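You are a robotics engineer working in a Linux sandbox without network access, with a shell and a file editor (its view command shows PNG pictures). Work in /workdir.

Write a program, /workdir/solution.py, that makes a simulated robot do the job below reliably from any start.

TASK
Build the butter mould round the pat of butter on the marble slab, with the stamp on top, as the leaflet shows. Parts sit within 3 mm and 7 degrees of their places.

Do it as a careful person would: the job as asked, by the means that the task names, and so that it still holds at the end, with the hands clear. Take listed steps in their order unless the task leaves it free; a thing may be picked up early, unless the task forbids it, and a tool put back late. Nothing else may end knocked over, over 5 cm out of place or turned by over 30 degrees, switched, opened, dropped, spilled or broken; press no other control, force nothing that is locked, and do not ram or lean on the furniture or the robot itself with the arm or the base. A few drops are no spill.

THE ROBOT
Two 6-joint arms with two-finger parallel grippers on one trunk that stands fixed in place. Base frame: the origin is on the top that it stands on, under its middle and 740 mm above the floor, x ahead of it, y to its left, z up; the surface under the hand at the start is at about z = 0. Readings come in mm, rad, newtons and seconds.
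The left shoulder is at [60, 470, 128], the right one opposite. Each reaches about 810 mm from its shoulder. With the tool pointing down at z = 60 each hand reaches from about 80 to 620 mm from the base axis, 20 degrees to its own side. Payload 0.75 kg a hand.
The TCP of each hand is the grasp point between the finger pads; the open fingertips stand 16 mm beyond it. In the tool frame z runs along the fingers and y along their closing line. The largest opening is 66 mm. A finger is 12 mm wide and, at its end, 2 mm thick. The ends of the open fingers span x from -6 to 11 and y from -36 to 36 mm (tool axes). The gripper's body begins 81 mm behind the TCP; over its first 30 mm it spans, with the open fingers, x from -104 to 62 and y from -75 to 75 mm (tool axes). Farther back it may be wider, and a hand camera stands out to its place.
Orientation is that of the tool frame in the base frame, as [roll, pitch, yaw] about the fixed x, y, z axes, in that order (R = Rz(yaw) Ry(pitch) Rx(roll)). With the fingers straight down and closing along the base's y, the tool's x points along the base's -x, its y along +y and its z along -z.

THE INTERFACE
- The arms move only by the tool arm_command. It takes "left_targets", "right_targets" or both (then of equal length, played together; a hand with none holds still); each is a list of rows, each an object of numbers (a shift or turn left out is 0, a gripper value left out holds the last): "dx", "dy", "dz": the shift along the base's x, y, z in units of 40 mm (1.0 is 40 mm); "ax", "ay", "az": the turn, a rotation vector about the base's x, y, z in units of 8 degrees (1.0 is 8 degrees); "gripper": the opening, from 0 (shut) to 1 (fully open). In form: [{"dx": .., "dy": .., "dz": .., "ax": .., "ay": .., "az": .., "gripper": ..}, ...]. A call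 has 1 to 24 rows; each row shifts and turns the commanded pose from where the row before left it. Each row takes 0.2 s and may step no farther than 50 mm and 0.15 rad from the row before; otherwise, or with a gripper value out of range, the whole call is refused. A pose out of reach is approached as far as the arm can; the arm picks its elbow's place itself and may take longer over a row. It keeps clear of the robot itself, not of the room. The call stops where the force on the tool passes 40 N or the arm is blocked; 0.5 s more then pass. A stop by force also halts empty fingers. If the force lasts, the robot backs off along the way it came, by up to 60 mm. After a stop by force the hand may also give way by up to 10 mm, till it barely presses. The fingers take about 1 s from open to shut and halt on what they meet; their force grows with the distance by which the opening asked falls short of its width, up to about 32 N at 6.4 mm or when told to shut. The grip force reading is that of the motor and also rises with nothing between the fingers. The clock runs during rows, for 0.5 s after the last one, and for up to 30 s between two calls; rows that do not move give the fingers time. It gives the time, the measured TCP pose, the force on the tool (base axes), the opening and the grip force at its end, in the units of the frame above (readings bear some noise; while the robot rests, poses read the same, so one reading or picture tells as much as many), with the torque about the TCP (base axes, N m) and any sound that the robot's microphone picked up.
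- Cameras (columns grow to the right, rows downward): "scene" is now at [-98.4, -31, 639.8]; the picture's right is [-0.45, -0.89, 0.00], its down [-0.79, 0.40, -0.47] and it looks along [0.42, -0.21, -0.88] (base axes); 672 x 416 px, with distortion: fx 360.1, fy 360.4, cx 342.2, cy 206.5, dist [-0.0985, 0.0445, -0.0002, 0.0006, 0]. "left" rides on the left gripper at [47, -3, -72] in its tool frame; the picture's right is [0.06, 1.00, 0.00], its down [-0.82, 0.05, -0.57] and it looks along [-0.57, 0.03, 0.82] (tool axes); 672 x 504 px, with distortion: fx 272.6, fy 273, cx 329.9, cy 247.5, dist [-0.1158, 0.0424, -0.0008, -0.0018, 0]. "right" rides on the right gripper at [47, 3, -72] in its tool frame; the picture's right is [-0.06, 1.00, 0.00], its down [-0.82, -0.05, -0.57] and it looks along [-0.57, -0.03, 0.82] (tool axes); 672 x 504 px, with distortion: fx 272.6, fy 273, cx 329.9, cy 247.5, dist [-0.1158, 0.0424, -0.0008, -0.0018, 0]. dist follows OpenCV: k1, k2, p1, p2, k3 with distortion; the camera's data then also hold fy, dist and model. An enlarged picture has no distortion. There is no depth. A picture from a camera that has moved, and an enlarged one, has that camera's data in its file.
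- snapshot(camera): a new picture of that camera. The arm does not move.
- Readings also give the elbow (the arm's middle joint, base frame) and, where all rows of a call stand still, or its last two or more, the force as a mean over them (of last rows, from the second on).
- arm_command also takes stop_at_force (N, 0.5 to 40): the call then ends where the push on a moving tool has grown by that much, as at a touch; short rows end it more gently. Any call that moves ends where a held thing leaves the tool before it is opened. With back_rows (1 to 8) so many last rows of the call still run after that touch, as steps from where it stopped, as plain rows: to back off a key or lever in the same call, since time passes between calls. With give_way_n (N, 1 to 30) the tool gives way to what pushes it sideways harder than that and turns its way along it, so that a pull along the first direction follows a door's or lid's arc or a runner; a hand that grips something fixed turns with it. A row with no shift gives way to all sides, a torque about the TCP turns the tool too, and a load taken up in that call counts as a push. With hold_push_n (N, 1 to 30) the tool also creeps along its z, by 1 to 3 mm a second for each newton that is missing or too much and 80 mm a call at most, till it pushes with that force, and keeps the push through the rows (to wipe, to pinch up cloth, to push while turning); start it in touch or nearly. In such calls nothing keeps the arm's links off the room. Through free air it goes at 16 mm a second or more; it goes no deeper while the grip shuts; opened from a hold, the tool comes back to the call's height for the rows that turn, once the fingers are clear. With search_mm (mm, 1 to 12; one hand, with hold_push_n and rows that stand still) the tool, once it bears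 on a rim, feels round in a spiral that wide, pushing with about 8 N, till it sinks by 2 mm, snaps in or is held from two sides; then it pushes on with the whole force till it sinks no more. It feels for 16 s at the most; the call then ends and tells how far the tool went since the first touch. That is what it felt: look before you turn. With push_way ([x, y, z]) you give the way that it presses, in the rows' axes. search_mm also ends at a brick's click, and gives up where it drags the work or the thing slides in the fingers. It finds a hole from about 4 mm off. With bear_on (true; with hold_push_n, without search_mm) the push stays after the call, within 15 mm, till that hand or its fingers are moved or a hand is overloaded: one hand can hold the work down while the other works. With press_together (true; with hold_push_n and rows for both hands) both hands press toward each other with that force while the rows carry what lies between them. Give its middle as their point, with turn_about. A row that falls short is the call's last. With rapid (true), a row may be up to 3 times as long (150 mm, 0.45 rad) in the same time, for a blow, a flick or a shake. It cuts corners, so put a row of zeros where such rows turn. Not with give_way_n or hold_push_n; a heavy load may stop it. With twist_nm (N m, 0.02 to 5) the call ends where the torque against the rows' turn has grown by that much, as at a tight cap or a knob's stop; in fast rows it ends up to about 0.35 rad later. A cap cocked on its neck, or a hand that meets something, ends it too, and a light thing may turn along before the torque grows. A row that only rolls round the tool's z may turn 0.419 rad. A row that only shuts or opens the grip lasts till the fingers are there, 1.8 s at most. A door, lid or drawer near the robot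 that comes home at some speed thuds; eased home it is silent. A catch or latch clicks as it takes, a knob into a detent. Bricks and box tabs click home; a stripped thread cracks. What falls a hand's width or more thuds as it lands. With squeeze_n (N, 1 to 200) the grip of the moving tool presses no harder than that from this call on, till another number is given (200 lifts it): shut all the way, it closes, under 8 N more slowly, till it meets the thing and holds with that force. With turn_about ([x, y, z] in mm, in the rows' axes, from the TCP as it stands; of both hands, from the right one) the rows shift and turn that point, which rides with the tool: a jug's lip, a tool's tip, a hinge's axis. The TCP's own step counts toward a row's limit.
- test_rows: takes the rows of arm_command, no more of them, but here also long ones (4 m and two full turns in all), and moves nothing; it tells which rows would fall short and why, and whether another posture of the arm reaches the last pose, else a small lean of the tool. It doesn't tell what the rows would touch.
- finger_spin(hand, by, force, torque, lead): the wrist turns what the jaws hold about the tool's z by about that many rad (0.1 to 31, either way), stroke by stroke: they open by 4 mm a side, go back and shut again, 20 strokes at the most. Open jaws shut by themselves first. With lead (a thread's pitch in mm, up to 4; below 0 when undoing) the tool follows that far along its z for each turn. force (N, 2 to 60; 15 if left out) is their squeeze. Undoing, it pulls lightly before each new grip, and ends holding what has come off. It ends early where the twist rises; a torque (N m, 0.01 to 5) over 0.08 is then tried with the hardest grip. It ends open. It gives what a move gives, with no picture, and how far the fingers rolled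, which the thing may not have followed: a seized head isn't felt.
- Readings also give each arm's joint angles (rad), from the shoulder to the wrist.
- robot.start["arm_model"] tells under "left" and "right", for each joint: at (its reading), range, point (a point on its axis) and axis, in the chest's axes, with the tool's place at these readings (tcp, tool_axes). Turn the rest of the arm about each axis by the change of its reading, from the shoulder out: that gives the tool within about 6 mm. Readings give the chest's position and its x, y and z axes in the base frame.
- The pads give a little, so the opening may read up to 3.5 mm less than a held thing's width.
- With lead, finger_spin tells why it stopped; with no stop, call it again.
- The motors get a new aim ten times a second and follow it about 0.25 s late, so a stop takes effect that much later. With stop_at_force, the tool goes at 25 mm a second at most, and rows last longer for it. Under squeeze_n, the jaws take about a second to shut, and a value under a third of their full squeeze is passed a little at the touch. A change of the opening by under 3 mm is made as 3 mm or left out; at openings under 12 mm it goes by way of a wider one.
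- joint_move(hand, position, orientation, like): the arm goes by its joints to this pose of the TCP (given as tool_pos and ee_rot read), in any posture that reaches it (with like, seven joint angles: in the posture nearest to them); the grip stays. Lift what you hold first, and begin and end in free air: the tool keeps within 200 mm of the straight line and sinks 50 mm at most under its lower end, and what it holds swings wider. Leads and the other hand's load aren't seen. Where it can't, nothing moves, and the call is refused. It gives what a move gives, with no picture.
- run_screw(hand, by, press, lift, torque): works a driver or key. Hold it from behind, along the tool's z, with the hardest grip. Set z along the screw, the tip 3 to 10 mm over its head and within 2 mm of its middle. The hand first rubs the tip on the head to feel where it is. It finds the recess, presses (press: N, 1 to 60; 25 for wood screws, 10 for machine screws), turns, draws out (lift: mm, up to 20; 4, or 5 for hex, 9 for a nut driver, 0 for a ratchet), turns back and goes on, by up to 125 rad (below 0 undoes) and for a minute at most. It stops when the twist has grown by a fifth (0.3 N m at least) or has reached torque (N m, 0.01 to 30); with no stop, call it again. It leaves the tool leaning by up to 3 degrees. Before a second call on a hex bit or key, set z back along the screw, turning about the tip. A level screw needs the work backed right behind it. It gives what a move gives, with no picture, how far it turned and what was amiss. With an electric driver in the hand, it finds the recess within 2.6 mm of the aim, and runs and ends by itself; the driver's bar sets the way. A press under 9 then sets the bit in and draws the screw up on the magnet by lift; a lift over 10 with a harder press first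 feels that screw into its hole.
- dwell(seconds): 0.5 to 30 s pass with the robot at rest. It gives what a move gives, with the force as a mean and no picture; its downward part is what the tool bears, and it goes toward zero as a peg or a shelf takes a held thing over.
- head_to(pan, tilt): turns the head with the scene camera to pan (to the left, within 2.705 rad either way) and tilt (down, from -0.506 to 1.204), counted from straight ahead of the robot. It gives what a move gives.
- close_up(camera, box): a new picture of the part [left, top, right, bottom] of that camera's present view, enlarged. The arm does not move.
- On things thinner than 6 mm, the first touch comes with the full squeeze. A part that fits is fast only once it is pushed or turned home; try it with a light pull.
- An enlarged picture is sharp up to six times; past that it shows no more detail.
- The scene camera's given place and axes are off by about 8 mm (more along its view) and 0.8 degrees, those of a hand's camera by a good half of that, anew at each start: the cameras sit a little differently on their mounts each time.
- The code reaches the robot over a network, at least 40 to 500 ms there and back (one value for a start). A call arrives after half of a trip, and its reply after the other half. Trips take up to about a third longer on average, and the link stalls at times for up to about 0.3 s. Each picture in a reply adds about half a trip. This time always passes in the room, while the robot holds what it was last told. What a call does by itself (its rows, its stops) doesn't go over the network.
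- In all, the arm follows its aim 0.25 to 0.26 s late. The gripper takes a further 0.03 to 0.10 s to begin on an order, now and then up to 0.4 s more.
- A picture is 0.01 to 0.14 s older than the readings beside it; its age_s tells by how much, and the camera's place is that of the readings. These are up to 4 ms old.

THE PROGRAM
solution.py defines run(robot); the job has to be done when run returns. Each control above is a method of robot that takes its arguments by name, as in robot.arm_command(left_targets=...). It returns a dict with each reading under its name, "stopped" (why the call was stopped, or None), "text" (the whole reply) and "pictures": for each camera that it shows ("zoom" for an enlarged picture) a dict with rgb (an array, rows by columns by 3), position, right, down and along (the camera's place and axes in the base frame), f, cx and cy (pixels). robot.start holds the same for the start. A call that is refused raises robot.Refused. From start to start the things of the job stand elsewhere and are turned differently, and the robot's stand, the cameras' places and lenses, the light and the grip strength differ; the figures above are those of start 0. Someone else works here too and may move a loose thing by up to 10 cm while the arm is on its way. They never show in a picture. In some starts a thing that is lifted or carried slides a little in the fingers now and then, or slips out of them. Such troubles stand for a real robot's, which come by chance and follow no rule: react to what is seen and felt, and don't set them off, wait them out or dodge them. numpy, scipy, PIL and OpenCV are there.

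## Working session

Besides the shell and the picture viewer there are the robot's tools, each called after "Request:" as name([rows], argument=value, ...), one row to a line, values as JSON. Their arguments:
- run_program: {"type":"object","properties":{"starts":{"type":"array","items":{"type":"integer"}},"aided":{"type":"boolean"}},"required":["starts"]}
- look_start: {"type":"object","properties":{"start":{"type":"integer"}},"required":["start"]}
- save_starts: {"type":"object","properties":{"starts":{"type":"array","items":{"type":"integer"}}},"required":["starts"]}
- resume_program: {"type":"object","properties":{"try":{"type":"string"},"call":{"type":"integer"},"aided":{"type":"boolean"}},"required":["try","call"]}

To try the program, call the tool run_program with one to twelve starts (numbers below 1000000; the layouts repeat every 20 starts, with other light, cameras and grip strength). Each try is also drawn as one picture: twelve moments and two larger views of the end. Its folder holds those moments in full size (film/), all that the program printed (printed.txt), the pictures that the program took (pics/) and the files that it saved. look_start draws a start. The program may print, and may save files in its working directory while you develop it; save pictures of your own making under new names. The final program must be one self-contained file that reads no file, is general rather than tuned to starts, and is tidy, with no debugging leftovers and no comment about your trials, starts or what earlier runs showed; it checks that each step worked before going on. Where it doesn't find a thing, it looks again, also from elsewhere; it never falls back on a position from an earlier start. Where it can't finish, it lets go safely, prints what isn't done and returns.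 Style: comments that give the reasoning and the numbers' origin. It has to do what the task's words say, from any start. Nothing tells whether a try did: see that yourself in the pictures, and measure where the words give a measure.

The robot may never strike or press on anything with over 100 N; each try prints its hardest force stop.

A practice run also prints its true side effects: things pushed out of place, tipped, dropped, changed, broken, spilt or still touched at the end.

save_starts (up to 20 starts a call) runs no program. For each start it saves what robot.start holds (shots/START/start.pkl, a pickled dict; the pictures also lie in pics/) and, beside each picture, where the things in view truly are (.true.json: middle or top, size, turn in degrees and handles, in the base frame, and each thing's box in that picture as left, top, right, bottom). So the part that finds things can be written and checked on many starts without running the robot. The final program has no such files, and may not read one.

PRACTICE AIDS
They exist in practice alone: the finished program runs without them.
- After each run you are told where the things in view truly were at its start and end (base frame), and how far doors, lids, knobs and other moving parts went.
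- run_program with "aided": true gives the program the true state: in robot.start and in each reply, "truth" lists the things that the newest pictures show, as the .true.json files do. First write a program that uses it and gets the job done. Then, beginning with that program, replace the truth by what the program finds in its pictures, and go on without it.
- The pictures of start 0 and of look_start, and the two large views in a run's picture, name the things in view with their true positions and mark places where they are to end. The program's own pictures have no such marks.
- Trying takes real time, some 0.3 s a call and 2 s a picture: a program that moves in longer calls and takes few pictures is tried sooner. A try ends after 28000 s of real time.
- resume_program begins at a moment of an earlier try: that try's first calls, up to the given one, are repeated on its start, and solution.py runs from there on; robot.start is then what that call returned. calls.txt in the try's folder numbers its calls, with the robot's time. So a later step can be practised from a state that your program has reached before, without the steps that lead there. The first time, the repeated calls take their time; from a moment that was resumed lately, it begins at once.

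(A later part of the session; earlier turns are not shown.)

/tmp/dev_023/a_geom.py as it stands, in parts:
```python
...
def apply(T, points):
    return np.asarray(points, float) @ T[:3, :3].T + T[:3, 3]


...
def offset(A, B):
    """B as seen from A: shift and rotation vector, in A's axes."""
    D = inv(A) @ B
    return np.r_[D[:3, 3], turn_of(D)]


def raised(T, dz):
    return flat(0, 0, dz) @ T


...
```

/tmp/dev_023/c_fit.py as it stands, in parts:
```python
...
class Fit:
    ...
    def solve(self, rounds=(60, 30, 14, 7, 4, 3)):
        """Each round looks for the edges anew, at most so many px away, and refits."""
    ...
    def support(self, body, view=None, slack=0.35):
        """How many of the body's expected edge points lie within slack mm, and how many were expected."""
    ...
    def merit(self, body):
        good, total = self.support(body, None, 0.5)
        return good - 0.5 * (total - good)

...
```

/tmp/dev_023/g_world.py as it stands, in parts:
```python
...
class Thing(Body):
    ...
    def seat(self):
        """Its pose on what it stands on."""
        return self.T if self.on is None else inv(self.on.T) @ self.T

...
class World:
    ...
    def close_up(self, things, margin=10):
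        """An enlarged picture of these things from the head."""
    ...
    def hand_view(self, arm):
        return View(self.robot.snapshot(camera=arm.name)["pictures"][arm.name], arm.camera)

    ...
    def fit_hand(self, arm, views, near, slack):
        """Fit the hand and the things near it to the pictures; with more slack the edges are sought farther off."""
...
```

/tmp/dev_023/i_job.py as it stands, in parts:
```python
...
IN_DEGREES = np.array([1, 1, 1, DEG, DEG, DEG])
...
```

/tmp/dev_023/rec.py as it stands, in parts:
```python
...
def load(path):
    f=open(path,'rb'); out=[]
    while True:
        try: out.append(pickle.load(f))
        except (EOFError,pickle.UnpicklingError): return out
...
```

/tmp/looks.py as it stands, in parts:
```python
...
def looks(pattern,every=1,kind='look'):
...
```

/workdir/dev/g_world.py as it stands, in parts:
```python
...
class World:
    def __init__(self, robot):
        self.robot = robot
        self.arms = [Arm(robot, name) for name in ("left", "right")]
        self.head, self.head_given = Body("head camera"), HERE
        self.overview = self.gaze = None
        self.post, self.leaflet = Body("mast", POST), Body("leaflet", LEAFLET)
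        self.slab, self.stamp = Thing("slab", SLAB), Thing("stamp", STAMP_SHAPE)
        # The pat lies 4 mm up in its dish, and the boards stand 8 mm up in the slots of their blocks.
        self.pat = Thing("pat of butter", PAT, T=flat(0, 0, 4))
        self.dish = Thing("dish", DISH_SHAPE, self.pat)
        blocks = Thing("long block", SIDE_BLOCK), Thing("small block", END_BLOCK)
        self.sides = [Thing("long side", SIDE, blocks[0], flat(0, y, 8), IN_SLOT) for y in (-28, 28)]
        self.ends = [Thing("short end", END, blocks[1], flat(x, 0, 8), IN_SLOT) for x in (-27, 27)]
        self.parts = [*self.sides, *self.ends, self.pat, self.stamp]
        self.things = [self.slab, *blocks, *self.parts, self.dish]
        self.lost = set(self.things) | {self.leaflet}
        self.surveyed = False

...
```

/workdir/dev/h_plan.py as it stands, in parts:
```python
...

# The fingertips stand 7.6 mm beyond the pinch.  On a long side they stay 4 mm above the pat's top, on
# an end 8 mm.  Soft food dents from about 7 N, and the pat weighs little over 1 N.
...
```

```bash
cd /workdir && cat dev/devbug.py dev/states.py dev/stub.py dev/rec.py /tmp/looks.py /tmp/slips.py; sed -n 1,58p dev/b_shapes.py
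```

```text
"""Development only."""
import numpy as np, cv2, time, os
np.set_printoptions(precision=2,suppress=True,linewidth=200)
class Debug:
    n=0; robot=None; save=True; out='.'
    f=None
    def say(s,*a):
        s.f=s.f or open(s.out+'/log.txt','w')
        print(f'[{getattr(s.robot,"n",0)}]',*a,file=s.f,flush=True)
    def pic(s,fit,tag):
        from dbg import draw; from mont import mont
        if s.save:
            s.n+=1; mont([draw(fit,v) for v in fit.views],min(3,len(fit.views)),f'{s.out}/dbg_{getattr(s.robot,"n",0):03d}_{s.n:03d}_{tag}.jpg')
    def fit(s,fit):
        s.say('fit',' '.join(f'{b.name}{fit.support(b,None,1.0)}' for b in fit.targets)); s.pic(fit,'fit'); s.truth()
    def look(s,w,arm,fit,views,near,absent):
        from a_geom import offset
        d=offset(arm.true_pose(arm.q),arm.hand.T)*[1,1,1,57.3,57.3,57.3]
        s.say('  look',arm.name,'surprise',d,' '.join(f'{b.name.split()[-1]}:%d/%d,%d/%d'%(fit.support(b,views[0],.5)+fit.support(b,views[1],.5)) for b in near if fit.support(b)[1]),'ABSENT' if absent else '',*[b.name for b in absent]); s.pic(fit,'look'); s.truth()
    def force(s,arm): return np.array(s.robot.last[arm.name+'_force'])
    prev={}
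    def truth(s):
        tr=s.robot.truth or []
        for t in tr:
            c=np.array(t['centre'],float); old=s.prev.setdefault(t['name'],[])
            if not any(np.linalg.norm(c-o[0])<8 and abs(t.get('tilt',0)-o[1])<10 for o in old[-3:]):
                old.append((c,t.get('tilt',0))); s.say('      TRUTH',t['name'],t['centre'],'yaw',t.get('yaw'),'tilt',t.get('tilt'))
DEBUG=Debug()
"""Development only: dump the world before each look, so that any look can be redone offline."""
import pickle,io,sys
import i_job
def consts():
    out={}
    for k,v in vars(i_job).items():
        if k.isupper() and k!='DEBUG' and not isinstance(v,(int,float)):
            out[k]=v
            if isinstance(v,dict): out.update({f'{k}.{i if not hasattr(i,"solids") else n}':x for n,(i,x) in enumerate(v.items())})
    return out
def dumps(obj,robot):
    ids={id(v):k for k,v in consts().items()}; ids[id(robot)]='robot'
    class P(pickle.Pickler):
        def persistent_id(s,o):
            if isinstance(o,i_job.np.ndarray) and o.ndim==3 and o.shape[0]>300: return 'rgb'
            return ids.get(id(o))
    b=io.BytesIO(); P(b).dump(obj); return b.getvalue()
def loads(b,robot=None):
    c=consts(); c['robot']=robot; c['rgb']=i_job.np.zeros((416,672,3),'f4')
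    class U(pickle.Unpickler):
        def persistent_load(s,k): return c.get(k)
    return U(io.BytesIO(b)).load()
def hook(path):
    f=open(path,'wb'); W=i_job.World
    for name in ('look','survey'):
        def wrap(name=name,old=getattr(W,name)):
            def new(w,*a):
                pickle.dump((w.robot.n,name,dumps((w,a),w.robot)),f); f.flush()
                return old(w,*a)
            setattr(W,name,new)
        wrap()
import sys; sys.path.insert(0,'/workdir/dev')
import i_job, states, sabotage
from i_job import DEBUG
from rec import Rec
import time
SABOTAGE=None
def run(robot):
    t0=time.time()
    robot=DEBUG.robot=Rec(robot)
    states.hook('states.pkl')
    if SABOTAGE: sabotage.hook(robot,*SABOTAGE)
    i_job.run(robot)
    print(time.time()-t0)
"""Development only: record the calls of a run, and replay them."""
import pickle, zlib, time, numpy as np, cv2
class Rec:
    def __init__(s,robot): s._r=robot; s.start=robot.start; s.Refused=robot.Refused; s.f=open('rec.pkl','wb'); pickle.dump(('start',{},robot.start),s.f); s.n=0; s.last=robot.start; s.truth=robot.start.get('truth')
    def __getattr__(s,name):
        def call(**kw):
            r=getattr(s._r,name)(**kw); s.n+=1
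            if r.get('truth'): s.truth=r['truth']
            pickle.dump((name,kw,r),s.f); s.f.flush()
            if 't' in r: s.last=r
            return r
        return call
def load(path):
    f=open(path,'rb'); out=[]
    while True:
        try: out.append(pickle.load(f))
        except (EOFError,pickle.UnpicklingError): return out
class End(BaseException): pass
class Replay:
    class Refused(Exception): pass
    def __init__(s,path,stop=None): s.L=load(path); s.start=s.L[0][2]; s.n=0; s.last=s.start; s.stop=stop or len(s.L)-1; s.truth=s.start.get('truth')
    def __getattr__(s,name):
        def call(**kw):
            if s.n>=s.stop: raise End('end of record')
            s.n+=1; n,k,r=s.L[s.n]
            if n!=name: raise End(f'diverged at {s.n}: {n} vs {name}')
            if 't' in r: s.last=r
            return r
        return call
"""iterate over the recorded looks of runs: yields (run, n, world, arm, focus, views, truth)"""
import sys,glob,pickle; sys.path.insert(0,'/workdir/dev')
from i_job import *
import states
from rec import load
DEBUG.out='/tmp/dump'; DEBUG.save=False
class Fake:
    truth=None;n=0
    def __init__(s,calls): s.calls=list(calls)
    def __getattr__(s,name):
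        def call(**kw):
            n,k,r=s.calls.pop(0); assert n==name,(n,name); return r
        return call
DEBUG.robot=Fake([])
def fix(w,L,R):
    for arm in w.arms:
        arm.side=np.sign(arm.joints.shoulder[1]); arm.robot=R
        if 'table_tint' in globals(): arm.camera.table=table_tint(L[0][2]['pictures'][arm.name]['rgb'])
    if 'table_tint' in globals(): w.head.table=table_tint(next(r['pictures']['scene']['rgb'] for n,k,r in L if n=='snapshot' and 'scene' in r['pictures']))
def looks(pattern,every=1,kind='look'):
    for d in sorted(glob.glob('/workdir/runs/'+pattern)):
        try: S=load(d+'/states.pkl')
        except FileNotFoundError: continue
        L=load(d+'/rec.pkl')
        for n,k,b in [s for s in S if s[1]==kind][::every]:
            R=Fake(L[n+1:n+12]); w,a=states.loads(b,R); fix(w,L,R)
            if n+2>=len(L) or any(b.leeway is None for b in w.things): continue
            yield d.split('/')[-1],n,w,a,L
import sys,glob,os; sys.path.insert(0,'/workdir/dev')
from rec import load
import numpy as np
for p in sorted(glob.glob('runs/*/printed.txt')):
    d=os.path.dirname(p)
    if not os.path.exists(d+'/rec.pkl') or 'left the tool' not in open(p).read(): continue
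    L=load(d+'/rec.pkl')
    for i,(n,k,r) in enumerate(L):
        if r.get('stopped') and 'left the tool' in r['stopped']:
            h='left' if 'left_targets' in k else 'right'
            j=max(j for j in range(i) if 'squeeze_n' in L[j][1])
            mv=[x for x in L[j+1:i+1] if x[0]=='arm_command']
            print(d,i,'w',L[j][2][h+'_width'],'moves',len(mv),'dt %.1f'%(r['t']-L[j][2]['t']),'row',r['stopped'].split()[3],'of',len(k[h+'_targets']),'from',L[j][2][h+'_tool_pos'],'at',r[h+'_tool_pos'],'w',r[h+'_width'],r.get('sound'))
from a_geom import *
# ======================================================================
# The shapes of the things and of the hand
# ======================================================================
# Each material's tint (see tint()) less the table's, so that a camera's cast and brightness cancel.
TABLE, MARBLE, GROOVE, WOOD, STAMP, BUTTER, BLOCK, ROBOT, DISH, PAPER = range(10)
TINTS = np.array([(0, 0, 0), (0.18, 0.115, 0.10), (0.19, 0.13, -0.22), (0.39, 0.44, -0.05), (0.48, 0.45, -0.15),
                  (0.27, 0.61, 0.06), (0.08, 0.075, -0.26), (0.15, 0.10, -0.36), (0.19, 0.15, 0.03),
                  (0.20, 0.17, 0.03)])


class Solid:
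    """A convex piece of a shape: it hides what lies behind it, and the hand must keep off it."""

    def __init__(self, corners, colour):
        self.corners = np.array(corners, float)
        self.colour = colour
        hull = ConvexHull(self.corners)
        self.planes = np.unique(hull.equations.round(6), axis=0)
        # Points at most 7 mm apart along its edges, which are where two unlike faces meet.
        ridges = {tuple(sorted(np.delete(hull.simplices[f], k))) for f, row in enumerate(hull.neighbors)
                  for k, g in enumerate(row) if not np.allclose(hull.equations[f], hull.equations[g], atol=1e-6)}
        self.wire = np.vstack([np.linspace(a, b, int(np.linalg.norm(b - a) / 7) + 2)
                               for a, b in self.corners[sorted(ridges)]])


def box(xs, ys, zs, colour):
    return Solid(list(itertools.product(xs, ys, zs)), colour)


def prism(rings, colour, sides=12):
    """A round solid about z through the given (radius, height) rings."""
    a = np.arange(sides) * 2 * np.pi / sides
    return Solid([(r * np.cos(t), r * np.sin(t), z) for r, z in rings for t in a], colour)


def edge(a, b, n1, n2, radius=0.0, marked=False):
    """A straight edge from a to b between faces with outward normals n1 and n2.

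    It is rounded by radius.  A plain edge shows only as an outline; a marked one divides two
    colours and so shows from everywhere.
    """
    return np.r_[a, b, n1, n2, radius, marked]


def box_edges(xs, ys, zs, radius):
    limits, eye, out = np.array([xs, ys, zs], float), np.eye(3), []
    for k in range(3):
        i, j = (k + 1) % 3, (k + 2) % 3
        for si, sj in itertools.product((0, 1), repeat=2):
            corner = limits[i, si] * eye[i] + limits[j, sj] * eye[j]
            out.append(edge(corner + (limits[k, 0] + radius + 0.5) * eye[k],
                            corner + (limits[k, 1] - radius - 0.5) * eye[k],
                            (2 * si - 1) * eye[i], (2 * sj - 1) * eye[j], radius))
    return out


class Shape:
```

```bash
cd /workdir && sed -i "s/\['rgb'\])/)/; s/r\['pictures'\]\['scene'\]\['rgb'\]/r['pictures']['scene']/" /tmp/looks.py && sed -n 14,20p /tmp/looks.py && cat > /tmp/slide.py <<'E'
import sys; sys.path.insert(0,'/tmp')
from looks import *
NAMES={'long side':'long','short end':'short','stamp':'stamp','pat of butter':'pat'}
def truth_of(L,n,name,p):
    ts=[t for k in (n+1,n+2) for t in (L[k][2].get('truth') or []) if NAMES[name] in t['name'] and 'block' not in t['name'] and 'dish' not in t['name']]
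    return min(ts,key=lambda t:np.linalg.norm(np.array(t['centre'])-p),default=None)
if __name__=='__main__':
    cur=None
    for d,n,w,a,L in looks(sys.argv[1]):
        arm=a[0]
        if arm.load is None: continue
        b=arm.load; t=truth_of(L,n,b.name,b.middle)
        if t is None: continue
        sl=next(x for x in L[0][2]['truth'] if 'slab' in x['name'])
        e=np.array(t['centre'])-b.middle-(np.array(sl['centre'])-w.slab.middle)
        gone=np.linalg.norm(arm.q-arm.last_seen)
        key=(d,b.name,arm.name)
        if key!=cur: print(); print(d,b.name,arm.name,end=': ')
        cur=key
        print(('|' if gone>.08 else '')+f'{n+2}'+(str(e.round().astype(int)).replace('  ',' ').replace('[ ','[') if np.linalg.norm(e)>2.4 and gone<=.08 else ''),end=' ')
E
python3 /tmp/slide.py '02[013]_*' 2>&1 | cut -c1-420
```

```text
DEBUG.robot=Fake([])
def fix(w,L,R):
    for arm in w.arms:
        arm.side=np.sign(arm.joints.shoulder[1]); arm.robot=R
        if 'table_tint' in globals(): arm.camera.table=table_tint(L[0][2]['pictures'][arm.name])
    if 'table_tint' in globals(): w.head.table=table_tint(next(r['pictures']['scene'] for n,k,r in L if n=='snapshot' and 'scene' in r['pictures']))
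def looks(pattern,every=1,kind='look'):

020_start15 pat of butter left: |30 |33 |36 39 42 49 53 57 61 65 71 74 
020_start15 long side right: |94 |97 |100 103 107 |110 |113 116 |137 |141 |144 147 151 |155 |158 |161 
020_start15 short end left: |182 |186 |189 |193 196 199 |202 |205 |208 211 214 |227 |230 234 237 |240 |243 |246 249 252 |264 |267 270[-3 -1 0] 273[-3 0 0] |292 |296 |299 303[-3 1 0] |306 |309 |312 315 318 
020_start15 short end right: |342 |345 |349 353 356 359 |362 |365 |368 
020_start15 stamp right: |395 |398 |401 404 407 411[-2 2 0] |414 |420 424[-3 2 0] |427 430 
020_start3 pat of butter left: |30 |33 |36 42 45 
020_start3 long side right: |66 |69 |73 76 80 83 |87 |90 93 |114 |118 |122 126 130 |134 |137 140 
020_start3 short end left: |162 |165 |169 173 176 179 |182 |185 |188 |191 |194 |197 |209 |212 216[-5 1 11] |219 |222 225[-8 1 13] 228[-7 1 13] 231[-7 1 13] |243 |246 249[5 3 8] 252[5 2 10] |286 |289 |293 |298 302[-22 -2  4] |305 308[-23 -3 12] |311 |323 |328 332[26 2 19] |335 |347 |350 353[6 2 -8] 359[5 2 -4] |365 |371 |406 |409 |412 416 419 |422 |425 |428 |450 |453 |457 461 |464 |467 |470 473 
020_start3 stamp right: |495 |498 |501 505 |508 |511 515 518 |521 525 
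020_start6 pat of butter left: |31 |34 37[-1 2 3] 40[0 1 2] 43[-1 1 3] 
020_start6 long side right: |63 |94 |97 |100 103 107 |111 |114 117 
020_start9 pat of butter left: |30 |33 37 43 46 
020_start9 long side right: |66 |69 |72 78 81 85 |89 |92 95 |116 |120 |124 |127 131 134 137 |141 |144 147 150 153 156 |159 163 |167 |170 173 
020_start9 short end left: |195 |198 |202 206 |209 |212 |215 |236 |240 |244 248 252 |255 258 |261 
020_start9 stamp right: |286 |290 |294 298 |301 |304 308 |311 |315 |349 |352 |355 |358 362 |365 |368 372 |375 378[1 2 -1] 
021_start15 pat of butter left: |30 |33 |36 41 44 |48 51 
021_start15 long side right: |71 |74 |77 80 84 |87 |90 93 |114 |118 |121 124 128 |132 135 138 |141 144 
021_start15 short end left: |165 |169 |175 180 |183 186 189 193 |196 200 203 |225 |228 |231 234[-1 -3 -1] 237[-1 -2 -1] 
021_start15 short end right: |258 |261 |265 268 271 274 |278 283 286 
021_start15 stamp right: |309 |312 |316 319 323[-2 0 2] |327 |331 334 337 340 |343 
021_start3 pat of butter left: |32 |35 38 41 44 
021_start3 long side right: |64 |68 |71 74 78 |82 |85 88 |109 |112 |115 118 122 |126 |129 132 
021_start3 short end left: |154 |158 |163 166 169 172 |175 |178 181 184 |205 |208 |212 218 221 224 227 |230 233 |237 240 
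021_start3 stamp right: |282 |285 |288 292 296 300 |303 |306 310 314 317 |320 
021_start6 pat of butter left: |34 |37 40[-1 1 2] 43[0 1 3] 46[-1 2 2] |50 53 56 |61 65 |69 72 
021_start6 long side right: |92 |95 |98 103 107 110 |114 |117 120 |142 |146 |150 154 158 161 |165 168 171 174 |177 180 183 186 
021_start6 short end left: |207 |210 |214 217 220 |223 226 229 |232 236 239 |260 |263 |267 270 273 277 |281 285 288 
021_start6 stamp right: |311 |314 |317 320 325 329 |333 |337 342 345 348 |351 
021_start9 pat of butter left: |30 |33 |38 41 44 
021_start9 long side right: |65 |68 |71 76 80 |84 |87 90 |111 |115 |120 |124 128 131 |135 138 141 |144 147 150 153 156 
021_start9 short end left: |178 |181 |185 189 193 197 |200 |203 206 |228 |232 |236 239 245 249 |253 |256 259 
021_start9 stamp right: |283 |287 |292 296 299 |304 |309 312 315 319 |323 |326 
023_start41 pat of butter left: |33 |36 |40 44 47 
023_start41 long side right: |67 |98 |101 |105 110 114 |118 |121 124 |147 |150 
023_start41 long side left: 168 |171 |174 177 180 
023_start41 long side right: |202 |205 |208 212 216 219 |223 |226 229 
023_start41 short end right: |250 |253 |256 261 265 268 |271 274 277 
023_start41 short end left: |299 |303 |307 312[1 -1 -3] |315 318[-1 -1 -4] 321[-1 -1 -5] |324 |329 |346 |352 |355 358 364 368 |372 
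023_start42 pat of butter left: |66 |69 |72 |75 79 82 89 92 
023_start42 long side right: |112 |115 |119 122 |125 |129 133 |137 140 143 |164 |168 |172 |178 182 |186 189 192 |195 198 201 
023_start42 short end left: |223 |227 |231 234 240 243 |247 |251 254 
023_start42 short end right: |276 |279 |282 287 291 294 |297 300 303 
023_start42 stamp right: |323 |326 |329 332 336 |339 |342 345 348 |351 |354 
023_start43 pat of butter left: |30 |33 36[0 -1 2] 39[0 0 3] 42 
023_start43 long side right: |65 |68 
023_start43 long side left: |99 |128 131 |135 139 143 |147 |150 153 
023_start43 long side right: |174 |178 |181 |185 189 192 |196 |199 202 
023_start43 short end left: |223 |226 |230 236 239 242 |245 248 251 254 |275 |278 |282 285 288 291 294 297 |300 303 306 
023_start43 stamp right: |328 |331 |334 337 340 344 |347 |350 354 357 360 |363 
023_start44 pat of butter left: |30 |33 |36 39 42 
023_start44 long side right: |65 |68 |71 75 79 |83 |86 89 |139 |142 |145 150 153 156 160 163 |167 |170 173 176 
023_start44 short end left: |204 |207 |213 216 219 224 |228 231 234 |254 |258 |263 267 270 274 278 |281 284 |287 290 293 296 299 
023_start44 stamp right: |321 |324 |327 330 333 |336 |339 342 345 348 |351 
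023_start45 pat of butter left: |30 |33 |36 |39 42 45 
023_start45 long side right: |65 |95 |98 |101 104 108 |112 |115 118 
023_start45 long side left: |163 |166 
023_start45 long side right: 189[-1 -2 2] |192 |195 198 201 
023_start45 long side left: |221 |225 |229 232 236 |240 |243 246 
023_start45 short end left: |266 |270 |275 279 282 285 288 291 |294 297 300 |320 |324 |328 331 335 338 |341 344 347 350 |365 |369 372 375 378 |381 384 387 
023_start45 stamp right: |409 |437 |440 |444 447 453 456 |459 |462 465 468 472 |475 
023_start46 pat of butter left: |30 |33 36 39 42 
023_start46 long side right: |62 |65 |68 71 75 |79 82 |85 |88 |109 |140 |144 |147 150 154 |158 |161 |164 
023_start46 short end left: |186 |189 |192 195 198 201 204 |207 210 213 |235 |238 |241 246 250 253 |256 260 263 
023_start46 stamp right: |288 |291 |294 297 300 303 |307 |310 313 316 319[0 0 3] |322 
```

```bash
cd /workdir && python3 - <<'E'
import cv2,glob,numpy as np
fs=[sorted(glob.glob(f'runs/023_start41/dbg_{n}_*'))[0] for n in (299,303,307)]
ims=[cv2.resize(cv2.imread(f)[60:400,200:470],None,fx=1.9,fy=1.9,interpolation=cv2.INTER_CUBIC) for f in fs]
cv2.imwrite('/tmp/v.jpg',np.hstack(ims))
E
```

```text
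(no output)
```

View /tmp/v.jpg

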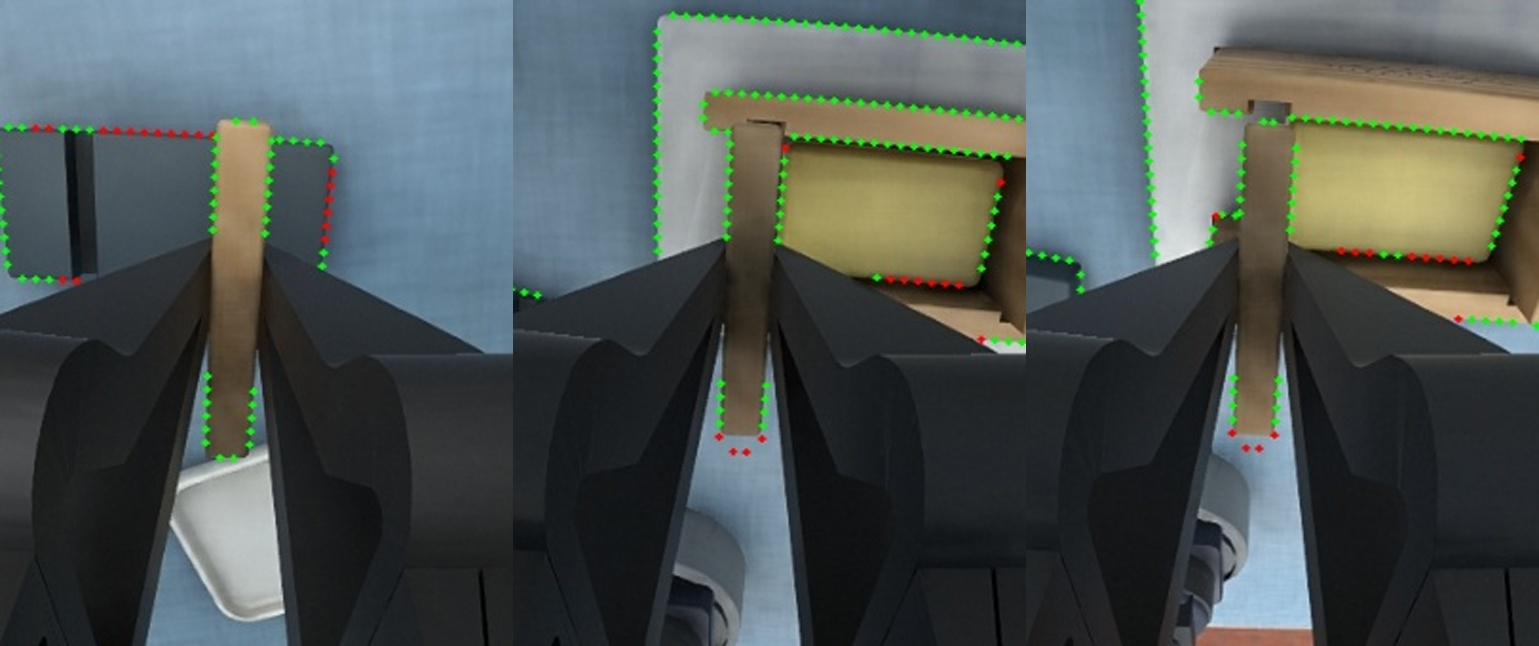

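```bash
cd /workdir && cat > /tmp/slide2.py <<'E'
import sys; sys.path.insert(0,'/tmp')
from looks import *
prev=None
for d,n,w,a,L in looks(sys.argv[1]):
    arm=a[0]
    if arm.load is None: prev=None; continue
    b=arm.load; key=(d,b.name,arm.name); seat=inv(arm.hand.T)@b.T
    if prev and prev[0]==key:
        pin=PINCH
        o=offset(pin,seat@inv(prev[1])@pin)
        if np.linalg.norm(o[:3])>2.2 or abs(o[4])>3*DEG: print(d,b.name,'look',prev[2],'k',k,'gone %.2f'%prev[3],'tool',(o/IN_DEGREES).round(1),'world',(arm.hand.T[:3,:3]@o[:3]).round(1))
        k+=1
    else: k=0
    prev=(key,seat,n+2,np.linalg.norm(arm.q-arm.last_seen))
E
python3 /tmp/slide2.py '0[12]*' 2>&1 | cut -c1-220
```

```text
019_start0 pat of butter look 61 k 0 gone 0.14 tool [ 0.5 -0.9  0.9 -0.3 -4.1  0.7] world [ 1.   0.3 -0.8]
019_start1 long side look 75 k 1 gone 1.10 tool [-0.1  0.   0.   1.3 -4.3 -0.2] world [-0.   0.1 -0. ]
019_start11 long side look 62 k 0 gone 0.16 tool [ 0.   5.3 -0.2 -0.7  0.4 -0.6] world [-2.1 -4.9  0.3]
019_start11 long side look 115 k 1 gone 3.00 tool [-7.6 -0.  12.9 -0.3  0.3  0.2] world [  7.7  -5.1 -11.8]
019_start11 long side look 153 k 13 gone 0.03 tool [-1.7  0.  -0.6  0.2  5.9 -0.8] world [ 1.5 -0.5  0.7]
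019_start11 long side look 207 k 30 gone 0.03 tool [-1.3 -0.  -0.3 -0.1  4.2 -0.1] world [ 1.  -0.3  0.7]
019_start13 pat of butter look 51 k 7 gone 0.02 tool [ 0.5 -0.1 -0.2  0.3 -3.3  0.2] world [0.  0.5 0.3]
019_start13 short end look 203 k 9 gone 0.06 tool [ 3.6 -0.1 -2.8  0.9  1.9 -1.2] world [-3.6  0.5  2.8]
019_start13 short end look 271 k 10 gone 0.13 tool [-2.6 -0.   2.3  1.1  0.1  0.8] world [ 2.5 -0.5 -2.3]
019_start14 short end look 165 k 0 gone 0.18 tool [ 0.6  0.1  4.1 -0.3 -0.9  0.1] world [-0.9 -0.5 -4. ]
019_start14 short end look 168 k 1 gone 1.23 tool [-1.3 -0.   2.  -1.4  3.6  0.1] world [ 1.2  0.8 -1.8]
019_start14 short end look 224 k 2 gone 0.65 tool [ 1.3 -0.   1.6 -0.2 -3.7  0.3] world [ 0.  -0.  -2.1]
019_start14 stamp look 274 k 4 gone 0.07 tool [ 0.8  0.1  0.6 -0.8  3.2  0. ] world [ 0.5 -0.7 -0.5]
019_start2 long side look 132 k 7 gone 0.02 tool [-0.2 -0.   0.1  0.2  3.2 -0.6] world [ 0.2 -0.1 -0. ]
019_start2 long side look 151 k 13 gone 0.03 tool [-0.2 -0.  -0.1 -0.2  4.   0. ] world [ 0.2 -0.   0.1]
019_start2 long side look 215 k 31 gone 0.02 tool [-0.4 -0.   0.  -0.1  3.8  0.1] world [ 0.4 -0.1  0.1]
019_start2 long side look 218 k 32 gone 0.07 tool [-0.4 -0.  -0.1  0.   4.3  0.2] world [ 0.3 -0.1  0.2]
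019_start2 long side look 269 k 45 gone 0.02 tool [-0.4  0.  -0.1 -0.   3.1 -0. ] world [ 0.3 -0.   0.3]
019_start2 long side look 272 k 46 gone 0.07 tool [-0.1 -0.   0.   0.3  3.3 -0.1] world [ 0.1 -0.  -0. ]
019_start4 long side look 243 k 31 gone 0.01 tool [-0.3 -0.  -0.  -0.   3.1 -0.7] world [ 0.2 -0.2  0.1]
019_start4 long side look 257 k 33 gone 0.19 tool [ 0.5 -0.1  2.3  0.6  1.1  0.4] world [ 0.4 -0.7 -2.3]
019_start4 long side look 357 k 64 gone 0.02 tool [-0.1 -0.   0.1  0.   3.1  0. ] world [ 0.1 -0.1 -0. ]
019_start4 long side look 374 k 67 gone 0.26 tool [ 1.   0.   2.7  0.3 -2.3  0. ] world [ 0.9 -1.  -2.5]
019_start4 short end look 439 k 1 gone 1.75 tool [ 0.1 -0.8  4.   0.2  0.8  1.3] world [-0.6  0.6 -4. ]
019_start9 long side look 153 k 7 gone 0.03 tool [ 0.2 -0.  -0.4 -0.6 -3.7 -0.4] world [0.2 0.  0.4]
019_start9 long side look 172 k 13 gone 0.06 tool [ 0.5 -0.  -0.1  0.1 -3.6  0.2] world [ 0.4 -0.1  0.2]
020_start15 short end look 227 k 11 gone 0.48 tool [-0.  -0.1 -0.7 -0.1  5.2 -0.1] world [0.  0.1 0.7]
020_start15 short end look 264 k 20 gone 2.33 tool [-0.4 -0.1 -0.3  0.1  5.9  0.3] world [ 0.1 -0.4  0.3]
020_start15 short end look 309 k 5 gone 0.09 tool [-0.4  0.   1.  -0.  -3.1  0.1] world [-0.3 -0.  -1.1]
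020_start15 stamp look 395 k 0 gone 0.18 tool [ 2.8  0.1 -2.9 -0.8 -3.5  0.4] world [-0.1 -2.9  2.8]
020_start3 short end look 182 k 6 gone 0.14 tool [ 0.2 -0.1  0.2 -0.4 -5.7 -0.2] world [-0.2 -0.1 -0.2]
020_start3 short end look 185 k 7 gone 0.14 tool [-0.6  0.1  0.4 -0.1 -8.2  0.3] world [ 0.5  0.2 -0.5]
020_start3 short end look 188 k 8 gone 0.22 tool [-0.1  0.2  4.2 -0.7 -2.4 -1. ] world [-1.  -0.  -4.1]
020_start3 short end look 191 k 9 gone 0.08 tool [ 3.3  0.2 -1.7 -0.3 -7.8 -2.1] world [-2.4  0.1  2.8]
020_start3 short end look 194 k 10 gone 0.20 tool [-1.  -0.1 -1.5  0.4 -3.  -2.1] world [1.5 0.  0.9]
020_start3 short end look 243 k 20 gone 2.91 tool [ 0.3 -0.3 -3.4  2.  -2.7  0.8] world [1.3 0.6 3.1]
020_start3 short end look 293 k 2 gone 0.26 tool [ 0.1 -0.1  1.9  0.6 -4.8  0.5] world [ 0.1 -0.1 -1.9]
020_start3 short end look 347 k 12 gone 2.85 tool [ 19.2   0.4 -14.8  -1.7  28.1  -0.5] world [-23.9   0.3   4.4]
020_start3 short end look 359 k 15 gone 0.05 tool [ 0.4 -0.1  0.4 -0.2  8.2  0. ] world [-0.1 -0.2 -0.6]
020_start3 short end look 365 k 16 gone 0.45 tool [-0.1 -0.4  0.1  0.1  6.   0.4] world [ 0.1 -0.4  0. ]
020_start3 short end look 409 k 1 gone 1.07 tool [ 0.2 -0.1  3.5  0.4 -0.1  0.1] world [ 0.3 -0.1 -3.5]
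020_start3 short end look 422 k 5 gone 0.16 tool [-0.6 -0.   2.  -0.  -4.4 -0. ] world [ 0.5  0.  -2.1]
020_start3 short end look 453 k 1 gone 1.89 tool [ 0.2  0.1  1.7  0.5  5.8 -0.2] world [ 0.5 -0.  -1.6]
020_start3 stamp look 495 k 0 gone 0.19 tool [ 1.7  0.2 -1.5  0.3 -2.2 -0.4] world [-1.  -1.5  1.4]
020_start6 pat of butter look 31 k 0 gone 0.18 tool [-0.2  0.3  2.5 -0.1 -0.4 -0.1] world [ 0.4 -0.1 -2.5]
020_start9 long side look 131 k 4 gone 0.06 tool [-0.7  0.  -0.9 -0.3 -4.2 -0.4] world [-1.   0.4  0.3]
020_start9 stamp look 286 k 0 gone 0.20 tool [ 2.9  0.1 -3.5  0.5 -3.   0.7] world [-3.1 -0.6  3.3]
020_start9 stamp look 301 k 4 gone 0.10 tool [ 0.4  0.1 -0.3 -0.4  3.4 -0. ] world [-0.4 -0.   0.2]
020_start9 stamp look 352 k 1 gone 0.45 tool [-0.1 -0.   0.2 -0.8  4.6 -0.4] world [ 0.   0.1 -0.2]
021_start15 long side look 141 k 8 gone 0.18 tool [-2.5 -0.1  0.9  1.4 -0.4  0.1] world [ 0.   2.5 -0.9]
021_start3 pat of butter look 35 k 1 gone 1.22 tool [-0.2  0.4  8.5  0.  -0.2 -0.7] world [ 0.4  0.2 -8.5]
021_start3 long side look 68 k 1 gone 2.55 tool [ 1.  -0.1  6.7  0.3 -0.7  0.1] world [-1.2  0.3 -6.7]
021_start3 long side look 112 k 1 gone 1.09 tool [-1.7  0.3 -1.3  0.1  0.2 -0.2] world [-0.8  1.3  1.6]
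021_start3 short end look 158 k 1 gone 3.54 tool [ 1.  -0.1  2.5  0.  -1.1  0.1] world [ 0.6  0.2 -2.6]
021_start3 stamp look 285 k 1 gone 1.47 tool [ 1.3  0.   6.   1.  -1.2  2.2] world [-0.3 -1.2 -6. ]
021_start6 long side look 146 k 1 gone 3.45 tool [-0.2 -0.   6.1  0.5 -0.8  0. ] world [-1.3  0.5 -6. ]
021_start6 long side look 177 k 10 gone 0.17 tool [-3.3  0.   0.1  0.5 -0.7 -0.1] world [-0.6  3.3 -0. ]
023_start41 pat of butter look 33 k 0 gone 0.16 tool [-1.3 -0.3  1.8  0.4 -1.6  0.9] world [-0.3 -1.8 -1.4]
023_start41 short end look 303 k 1 gone 3.13 tool [-0.3  0.1  1.3  0.   3.7  0.2] world [-0.3 -0.1 -1.3]
023_start41 short end look 329 k 8 gone 0.34 tool [-0.2  0.1  3.8 -0.5 -2.1 -0.3] world [ 0.5  0.2 -3.8]
023_start41 short end look 346 k 9 gone 2.89 tool [-0.5 -0.   3.3 -0.   0.2 -0. ] world [-0.5  0.  -3.3]
023_start42 pat of butter look 69 k 1 gone 1.92 tool [ 0.7 -0.1  4.8 -3.4 -0.2 -0.2] world [-0.4 -0.  -4.9]
023_start42 pat of butter look 72 k 2 gone 0.35 tool [ 4.   0.3 -1.7 -0.4 -3.3 -0.4] world [-3.8  1.6  1.6]
023_start42 long side look 125 k 4 gone 0.09 tool [ 0.5  0.1 -0.4 -0.9 -3.2 -0.6] world [ 0.4 -0.3  0.3]
023_start42 long side look 137 k 7 gone 0.43 tool [-1.3  0.1  5.3  0.8  2.1  0. ] world [-1.6  0.3 -5.2]
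023_start42 stamp look 323 k 0 gone 0.18 tool [ 1.2 -0.   4.6 -0.2 -0.9 -2.1] world [ 0.2 -0.8 -4.7]
023_start43 pat of butter look 30 k 0 gone 0.15 tool [-1.  -0.   2.2 -0.2  0.6 -0.6] world [ 0.1 -1.  -2.1]
023_start43 long side look 199 k 7 gone 0.25 tool [-3.1  0.   0.2  0.7  0.2  0. ] world [-0.4  3.1  0.1]
023_start43 short end look 230 k 2 gone 0.42 tool [0.8 0.3 2.1 0.2 0.3 0.9] world [-0.4  0.3 -2.2]
023_start43 short end look 248 k 7 gone 0.05 tool [-0.6 -0.  -2.2 -0.   0.4 -0.3] world [0.6 0.  2.2]
023_start44 long side look 142 k 1 gone 2.67 tool [-0.4  0.   5.1 -0.6  0.7  0.1] world [ 0.4 -1.3 -4.9]
023_start44 short end look 254 k 0 gone 0.16 tool [-6.3  0.1 18.2  0.2 -0.9 -0.2] world [  0.6   0.5 -19.3]
023_start44 stamp look 321 k 0 gone 0.20 tool [ 2.4  0.2  2.1  0.4 -2.4  2.1] world [ 1.1 -2.2 -2. ]
023_start44 stamp look 324 k 1 gone 1.24 tool [-1.5 -0.3  1.7  0.3  1.9 -0.1] world [-0.4  1.3 -1.8]
023_start45 pat of butter look 30 k 0 gone 0.16 tool [-0.3  0.3  2.5  0.1  0.8 -0.2] world [ 0.3 -0.3 -2.5]
023_start45 pat of butter look 33 k 1 gone 0.96 tool [ 5.3  0.  -1.7  0.  -5.  -0.1] world [-0.4  5.2  2.1]
023_start46 pat of butter look 30 k 0 gone 0.16 tool [-0.7  0.2  2.2  0.3  0.  -0.1] world [ 0.4 -0.7 -2.2]
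```

```bash
cd /workdir && cat > /tmp/tslide.py <<'E'
import sys; sys.path.insert(0,'/tmp')
from slide import *
import time
out=[]
for d,n,w,a,L in looks(sys.argv[1]):
    arm,focus=a
    if arm.load is None: continue
    b=arm.load
    try:
        views, near = [w.hand_view(arm), w.close_up(focus)], w.near(arm, focus)
    except AssertionError: continue
    fit=w.fit_hand(arm,views,near,1)
    t=truth_of(L,n,b.name,b.middle)
    sl=next((x for x in L[0][2].get('truth',[]) if 'slab' in x['name']),None)
    err=lambda:(np.array(t['centre'])-b.middle-(np.array(sl['centre'])-w.slab.middle)).round(1) if t else None
    T0=b.T; rec=[(fit.merit(b),fit.support(b,None,.5),np.zeros(3),err())]
    t0=time.time()
    for drop in (0,4,8):
        b.T=raised(T0,-drop); b.put(arm.hand,HELD)
        f=Fit(views,[b],w.bodies,[b.tie()]).solve((14,8,5,3))
        rec.append((f.merit(b),f.support(b,None,.5),(b.middle-apply(T0,b.shape.middle)).round(1),err()))
    out.append((d,n+2,b.name,rec,time.time()-t0))
pickle.dump(out,open(sys.argv[2],'wb'))
E
(OMP_NUM_THREADS=1 timeout 570 python3 /tmp/tslide.py '023_start4[123]' /tmp/sl_a.pkl & OMP_NUM_THREADS=1 timeout 570 python3 /tmp/tslide.py '023_start4[456]' /tmp/sl_b.pkl; wait)
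cat > /tmp/tslide2.py <<'E'
import pickle,sys,numpy as np,glob
R=[x for f in sorted(glob.glob('/tmp/sl_*.pkl')) for x in pickle.load(open(f,'rb'))]
print(len(R),np.mean([r[4] for r in R]))
for d,n,name,rec,_ in R:
    best=max(rec[2:],key=lambda r:r[0])
    if best[0]>max(rec[0][0],rec[1][0]) and best[2][2]<-2 or (rec[0][3] is not None and abs(rec[0][3][2])>2.6): print(d,n,name,'|',*rec[0][:2],rec[0][3],'|',*rec[1][:3],'|',*best)
E
python3 /tmp/tslide2.py
```

```text
356 0.12952380836679694
023_start41 303 short end | 22.0 (24, 28) [-0.3  0.2 -5.3] | 20.0 (22, 26) [ 0.5  0.  -0.6] | 25.5 (26, 27) [ 2.1  0.1 -3.1] [-2.4  0.  -2.3]
023_start41 307 short end | 22.0 (25, 31) [ 0.3 -0.6 -3.9] | 26.5 (29, 34) [-0.2  0.  -1.5] | 32.5 (33, 34) [-0.  -0.  -3.4] [ 0.3 -0.6 -0.5]
023_start41 312 short end | 20.5 (24, 31) [ 0.3 -0.5 -4.9] | 20.0 (23, 29) [-0.3  0.1 -2. ] | 30.0 (31, 33) [-0.2  0.4 -5. ] [ 0.6 -0.8  0.1]
023_start41 315 short end | 21.5 (23, 26) [-0.5 -1.1 -4.5] | 24.0 (25, 27) [ 0.1  0.  -1. ] | 28.0 (28, 28) [-0.3  0.  -3.5] [-0.2 -1.1 -1.1]
023_start41 318 short end | 20.5 (24, 31) [-0.9 -0.6 -5. ] | 25.0 (27, 31) [-0.3 -0.  -1.8] | 28.0 (29, 31) [-0.1 -0.1 -4.1] [-0.8 -0.5 -0.9]
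023_start41 321 short end | 19.0 (23, 31) [-1.2 -0.8 -5.4] | 23.5 (26, 31) [-0.3  0.  -1.8] | 27.0 (28, 30) [ 0.1 -0.  -4.1] [-1.3 -0.8 -1.3]
023_start41 324 short end | 23.0 (24, 26) [-1.  -0.8 -3.8] | 23.5 (25, 28) [-0.1  0.  -1.2] | 24.5 (25, 26) [-0.6  0.1 -3.5] [-0.4 -0.9 -0.3]
023_start41 329 short end | 8.5 (14, 25) [ 0.  -0.5 -4.3] | 10.5 (15, 24) [ 0.2  0.  -0.7] | 22.0 (22, 22) [-1.8  0.2 -6.5] [ 1.8 -0.7  2.2]
023_start41 355 short end | 26.0 (27, 29) [ 0.3  0.2 -0.7] | 26.0 (27, 29) [ 0.  -0.   0.1] | 26.5 (28, 31) [ 1.3  0.1 -2.8] [-1.   0.1  2.1]
023_start42 201 long side | 76.5 (80, 87) [ 0.2 -1.   0.7] | 76.5 (80, 87) [ 0. -0.  0.] | 77.0 (80, 86) [-1.2  0.6 -2.2] [ 1.3 -1.6  2.9]
023_start43 33 pat of butter | 71.5 (73, 76) [ 0.3 -0.1  2.8] | 71.5 (73, 76) [-0. -0.  0.] | 71.5 (73, 76) [-0. -0. -0.] [ 0.3 -0.1  2.8]
023_start43 39 pat of butter | 69.0 (71, 75) [-0.1 -0.4  3. ] | 71.0 (73, 77) [0. 0. 0.] | 70.0 (72, 76) [ 0. -0. -0.] [-0.1 -0.4  3. ]
023_start43 242 short end | 20.0 (23, 29) [-0.5 -0.1 -1.3] | 21.0 (23, 27) [-0.6 -0.1 -1.7] | 25.5 (26, 27) [ 1.5  0.  -3. ] [-2.  -0.1  1.7]
023_start44 79 long side | 71.5 (73, 76) [ 0.4 -0.   0.1] | 71.5 (73, 76) [-0.   0.1 -0.1] | 75.5 (76, 77) [-0.9  1.1 -2.2] [ 1.3 -1.1  2.2]
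023_start44 83 long side | 71.5 (73, 76) [ 1.  -0.6  0.2] | 71.5 (73, 76) [-0.  0. -0.] | 74.0 (75, 77) [-1.1  0.7 -2.1] [ 2.1 -1.3  2.3]
023_start44 254 short end | 13.5 (22, 39) [  0.4   0.8 -17.7] | 14.5 (23, 40) [-0.1 -0.  -0. ] | 14.0 (22, 38) [ 0.6  0.7 -7.8] [-0.1  0.1 -9.8]
023_start45 30 pat of butter | 93.5 (103, 122) [-1.8 -1.   4.1] | 91.5 (102, 123) [-0.  0. -0.] | 87.5 (99, 122) [-0.   0.  -0.1] [-1.8 -1.   4.2]
023_start45 270 short end | 14.5 (15, 16) [-0.4 -0.5  0.6] | 14.5 (15, 16) [-0.  0.  0.] | 16.5 (17, 18) [-0.9 -0.1 -3.4] [ 0.4 -0.4  4. ]
023_start45 288 short end | 13.0 (14, 16) [-0.7 -0.  -0. ] | 13.0 (14, 16) [-0.  -0.   0.1] | 14.0 (15, 17) [ 0.8  0.1 -3.4] [-1.5 -0.2  3.4]
023_start45 291 short end | 7.5 (10, 15) [-0.1  0.2  0.4] | 9.5 (12, 17) [ 0.  0. -0.] | 12.0 (14, 18) [-0.7 -0.2 -3.3] [0.6 0.4 3.7]
023_start45 294 short end | 14.0 (15, 17) [-0.4 -0.   0.4] | 14.0 (15, 17) [ 0.1 -0.   0. ] | 16.0 (18, 22) [-0.9 -0.4 -6.6] [0.4 0.3 7. ]
023_start45 297 short end | 15.0 (15, 15) [-0.4 -0.4  0.3] | 15.0 (15, 15) [-0. -0.  0.] | 16.0 (16, 16) [-0.4 -0.2 -3.4] [ 0.1 -0.1  3.7]
023_start45 365 short end | 18.0 (18, 18) [ 0.1 -0.8  0.2] | 17.0 (17, 17) [0.  0.1 0. ] | 20.0 (21, 23) [-0.5  0.  -2.9] [ 0.6 -0.8  3.1]
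023_start46 238 short end | 21.5 (26, 35) [-1.  -0.6  0.5] | 21.5 (26, 35) [-0. -0. -0.] | 22.5 (26, 33) [ 1.   0.  -2.9] [-2.  -0.6  3.3]
```

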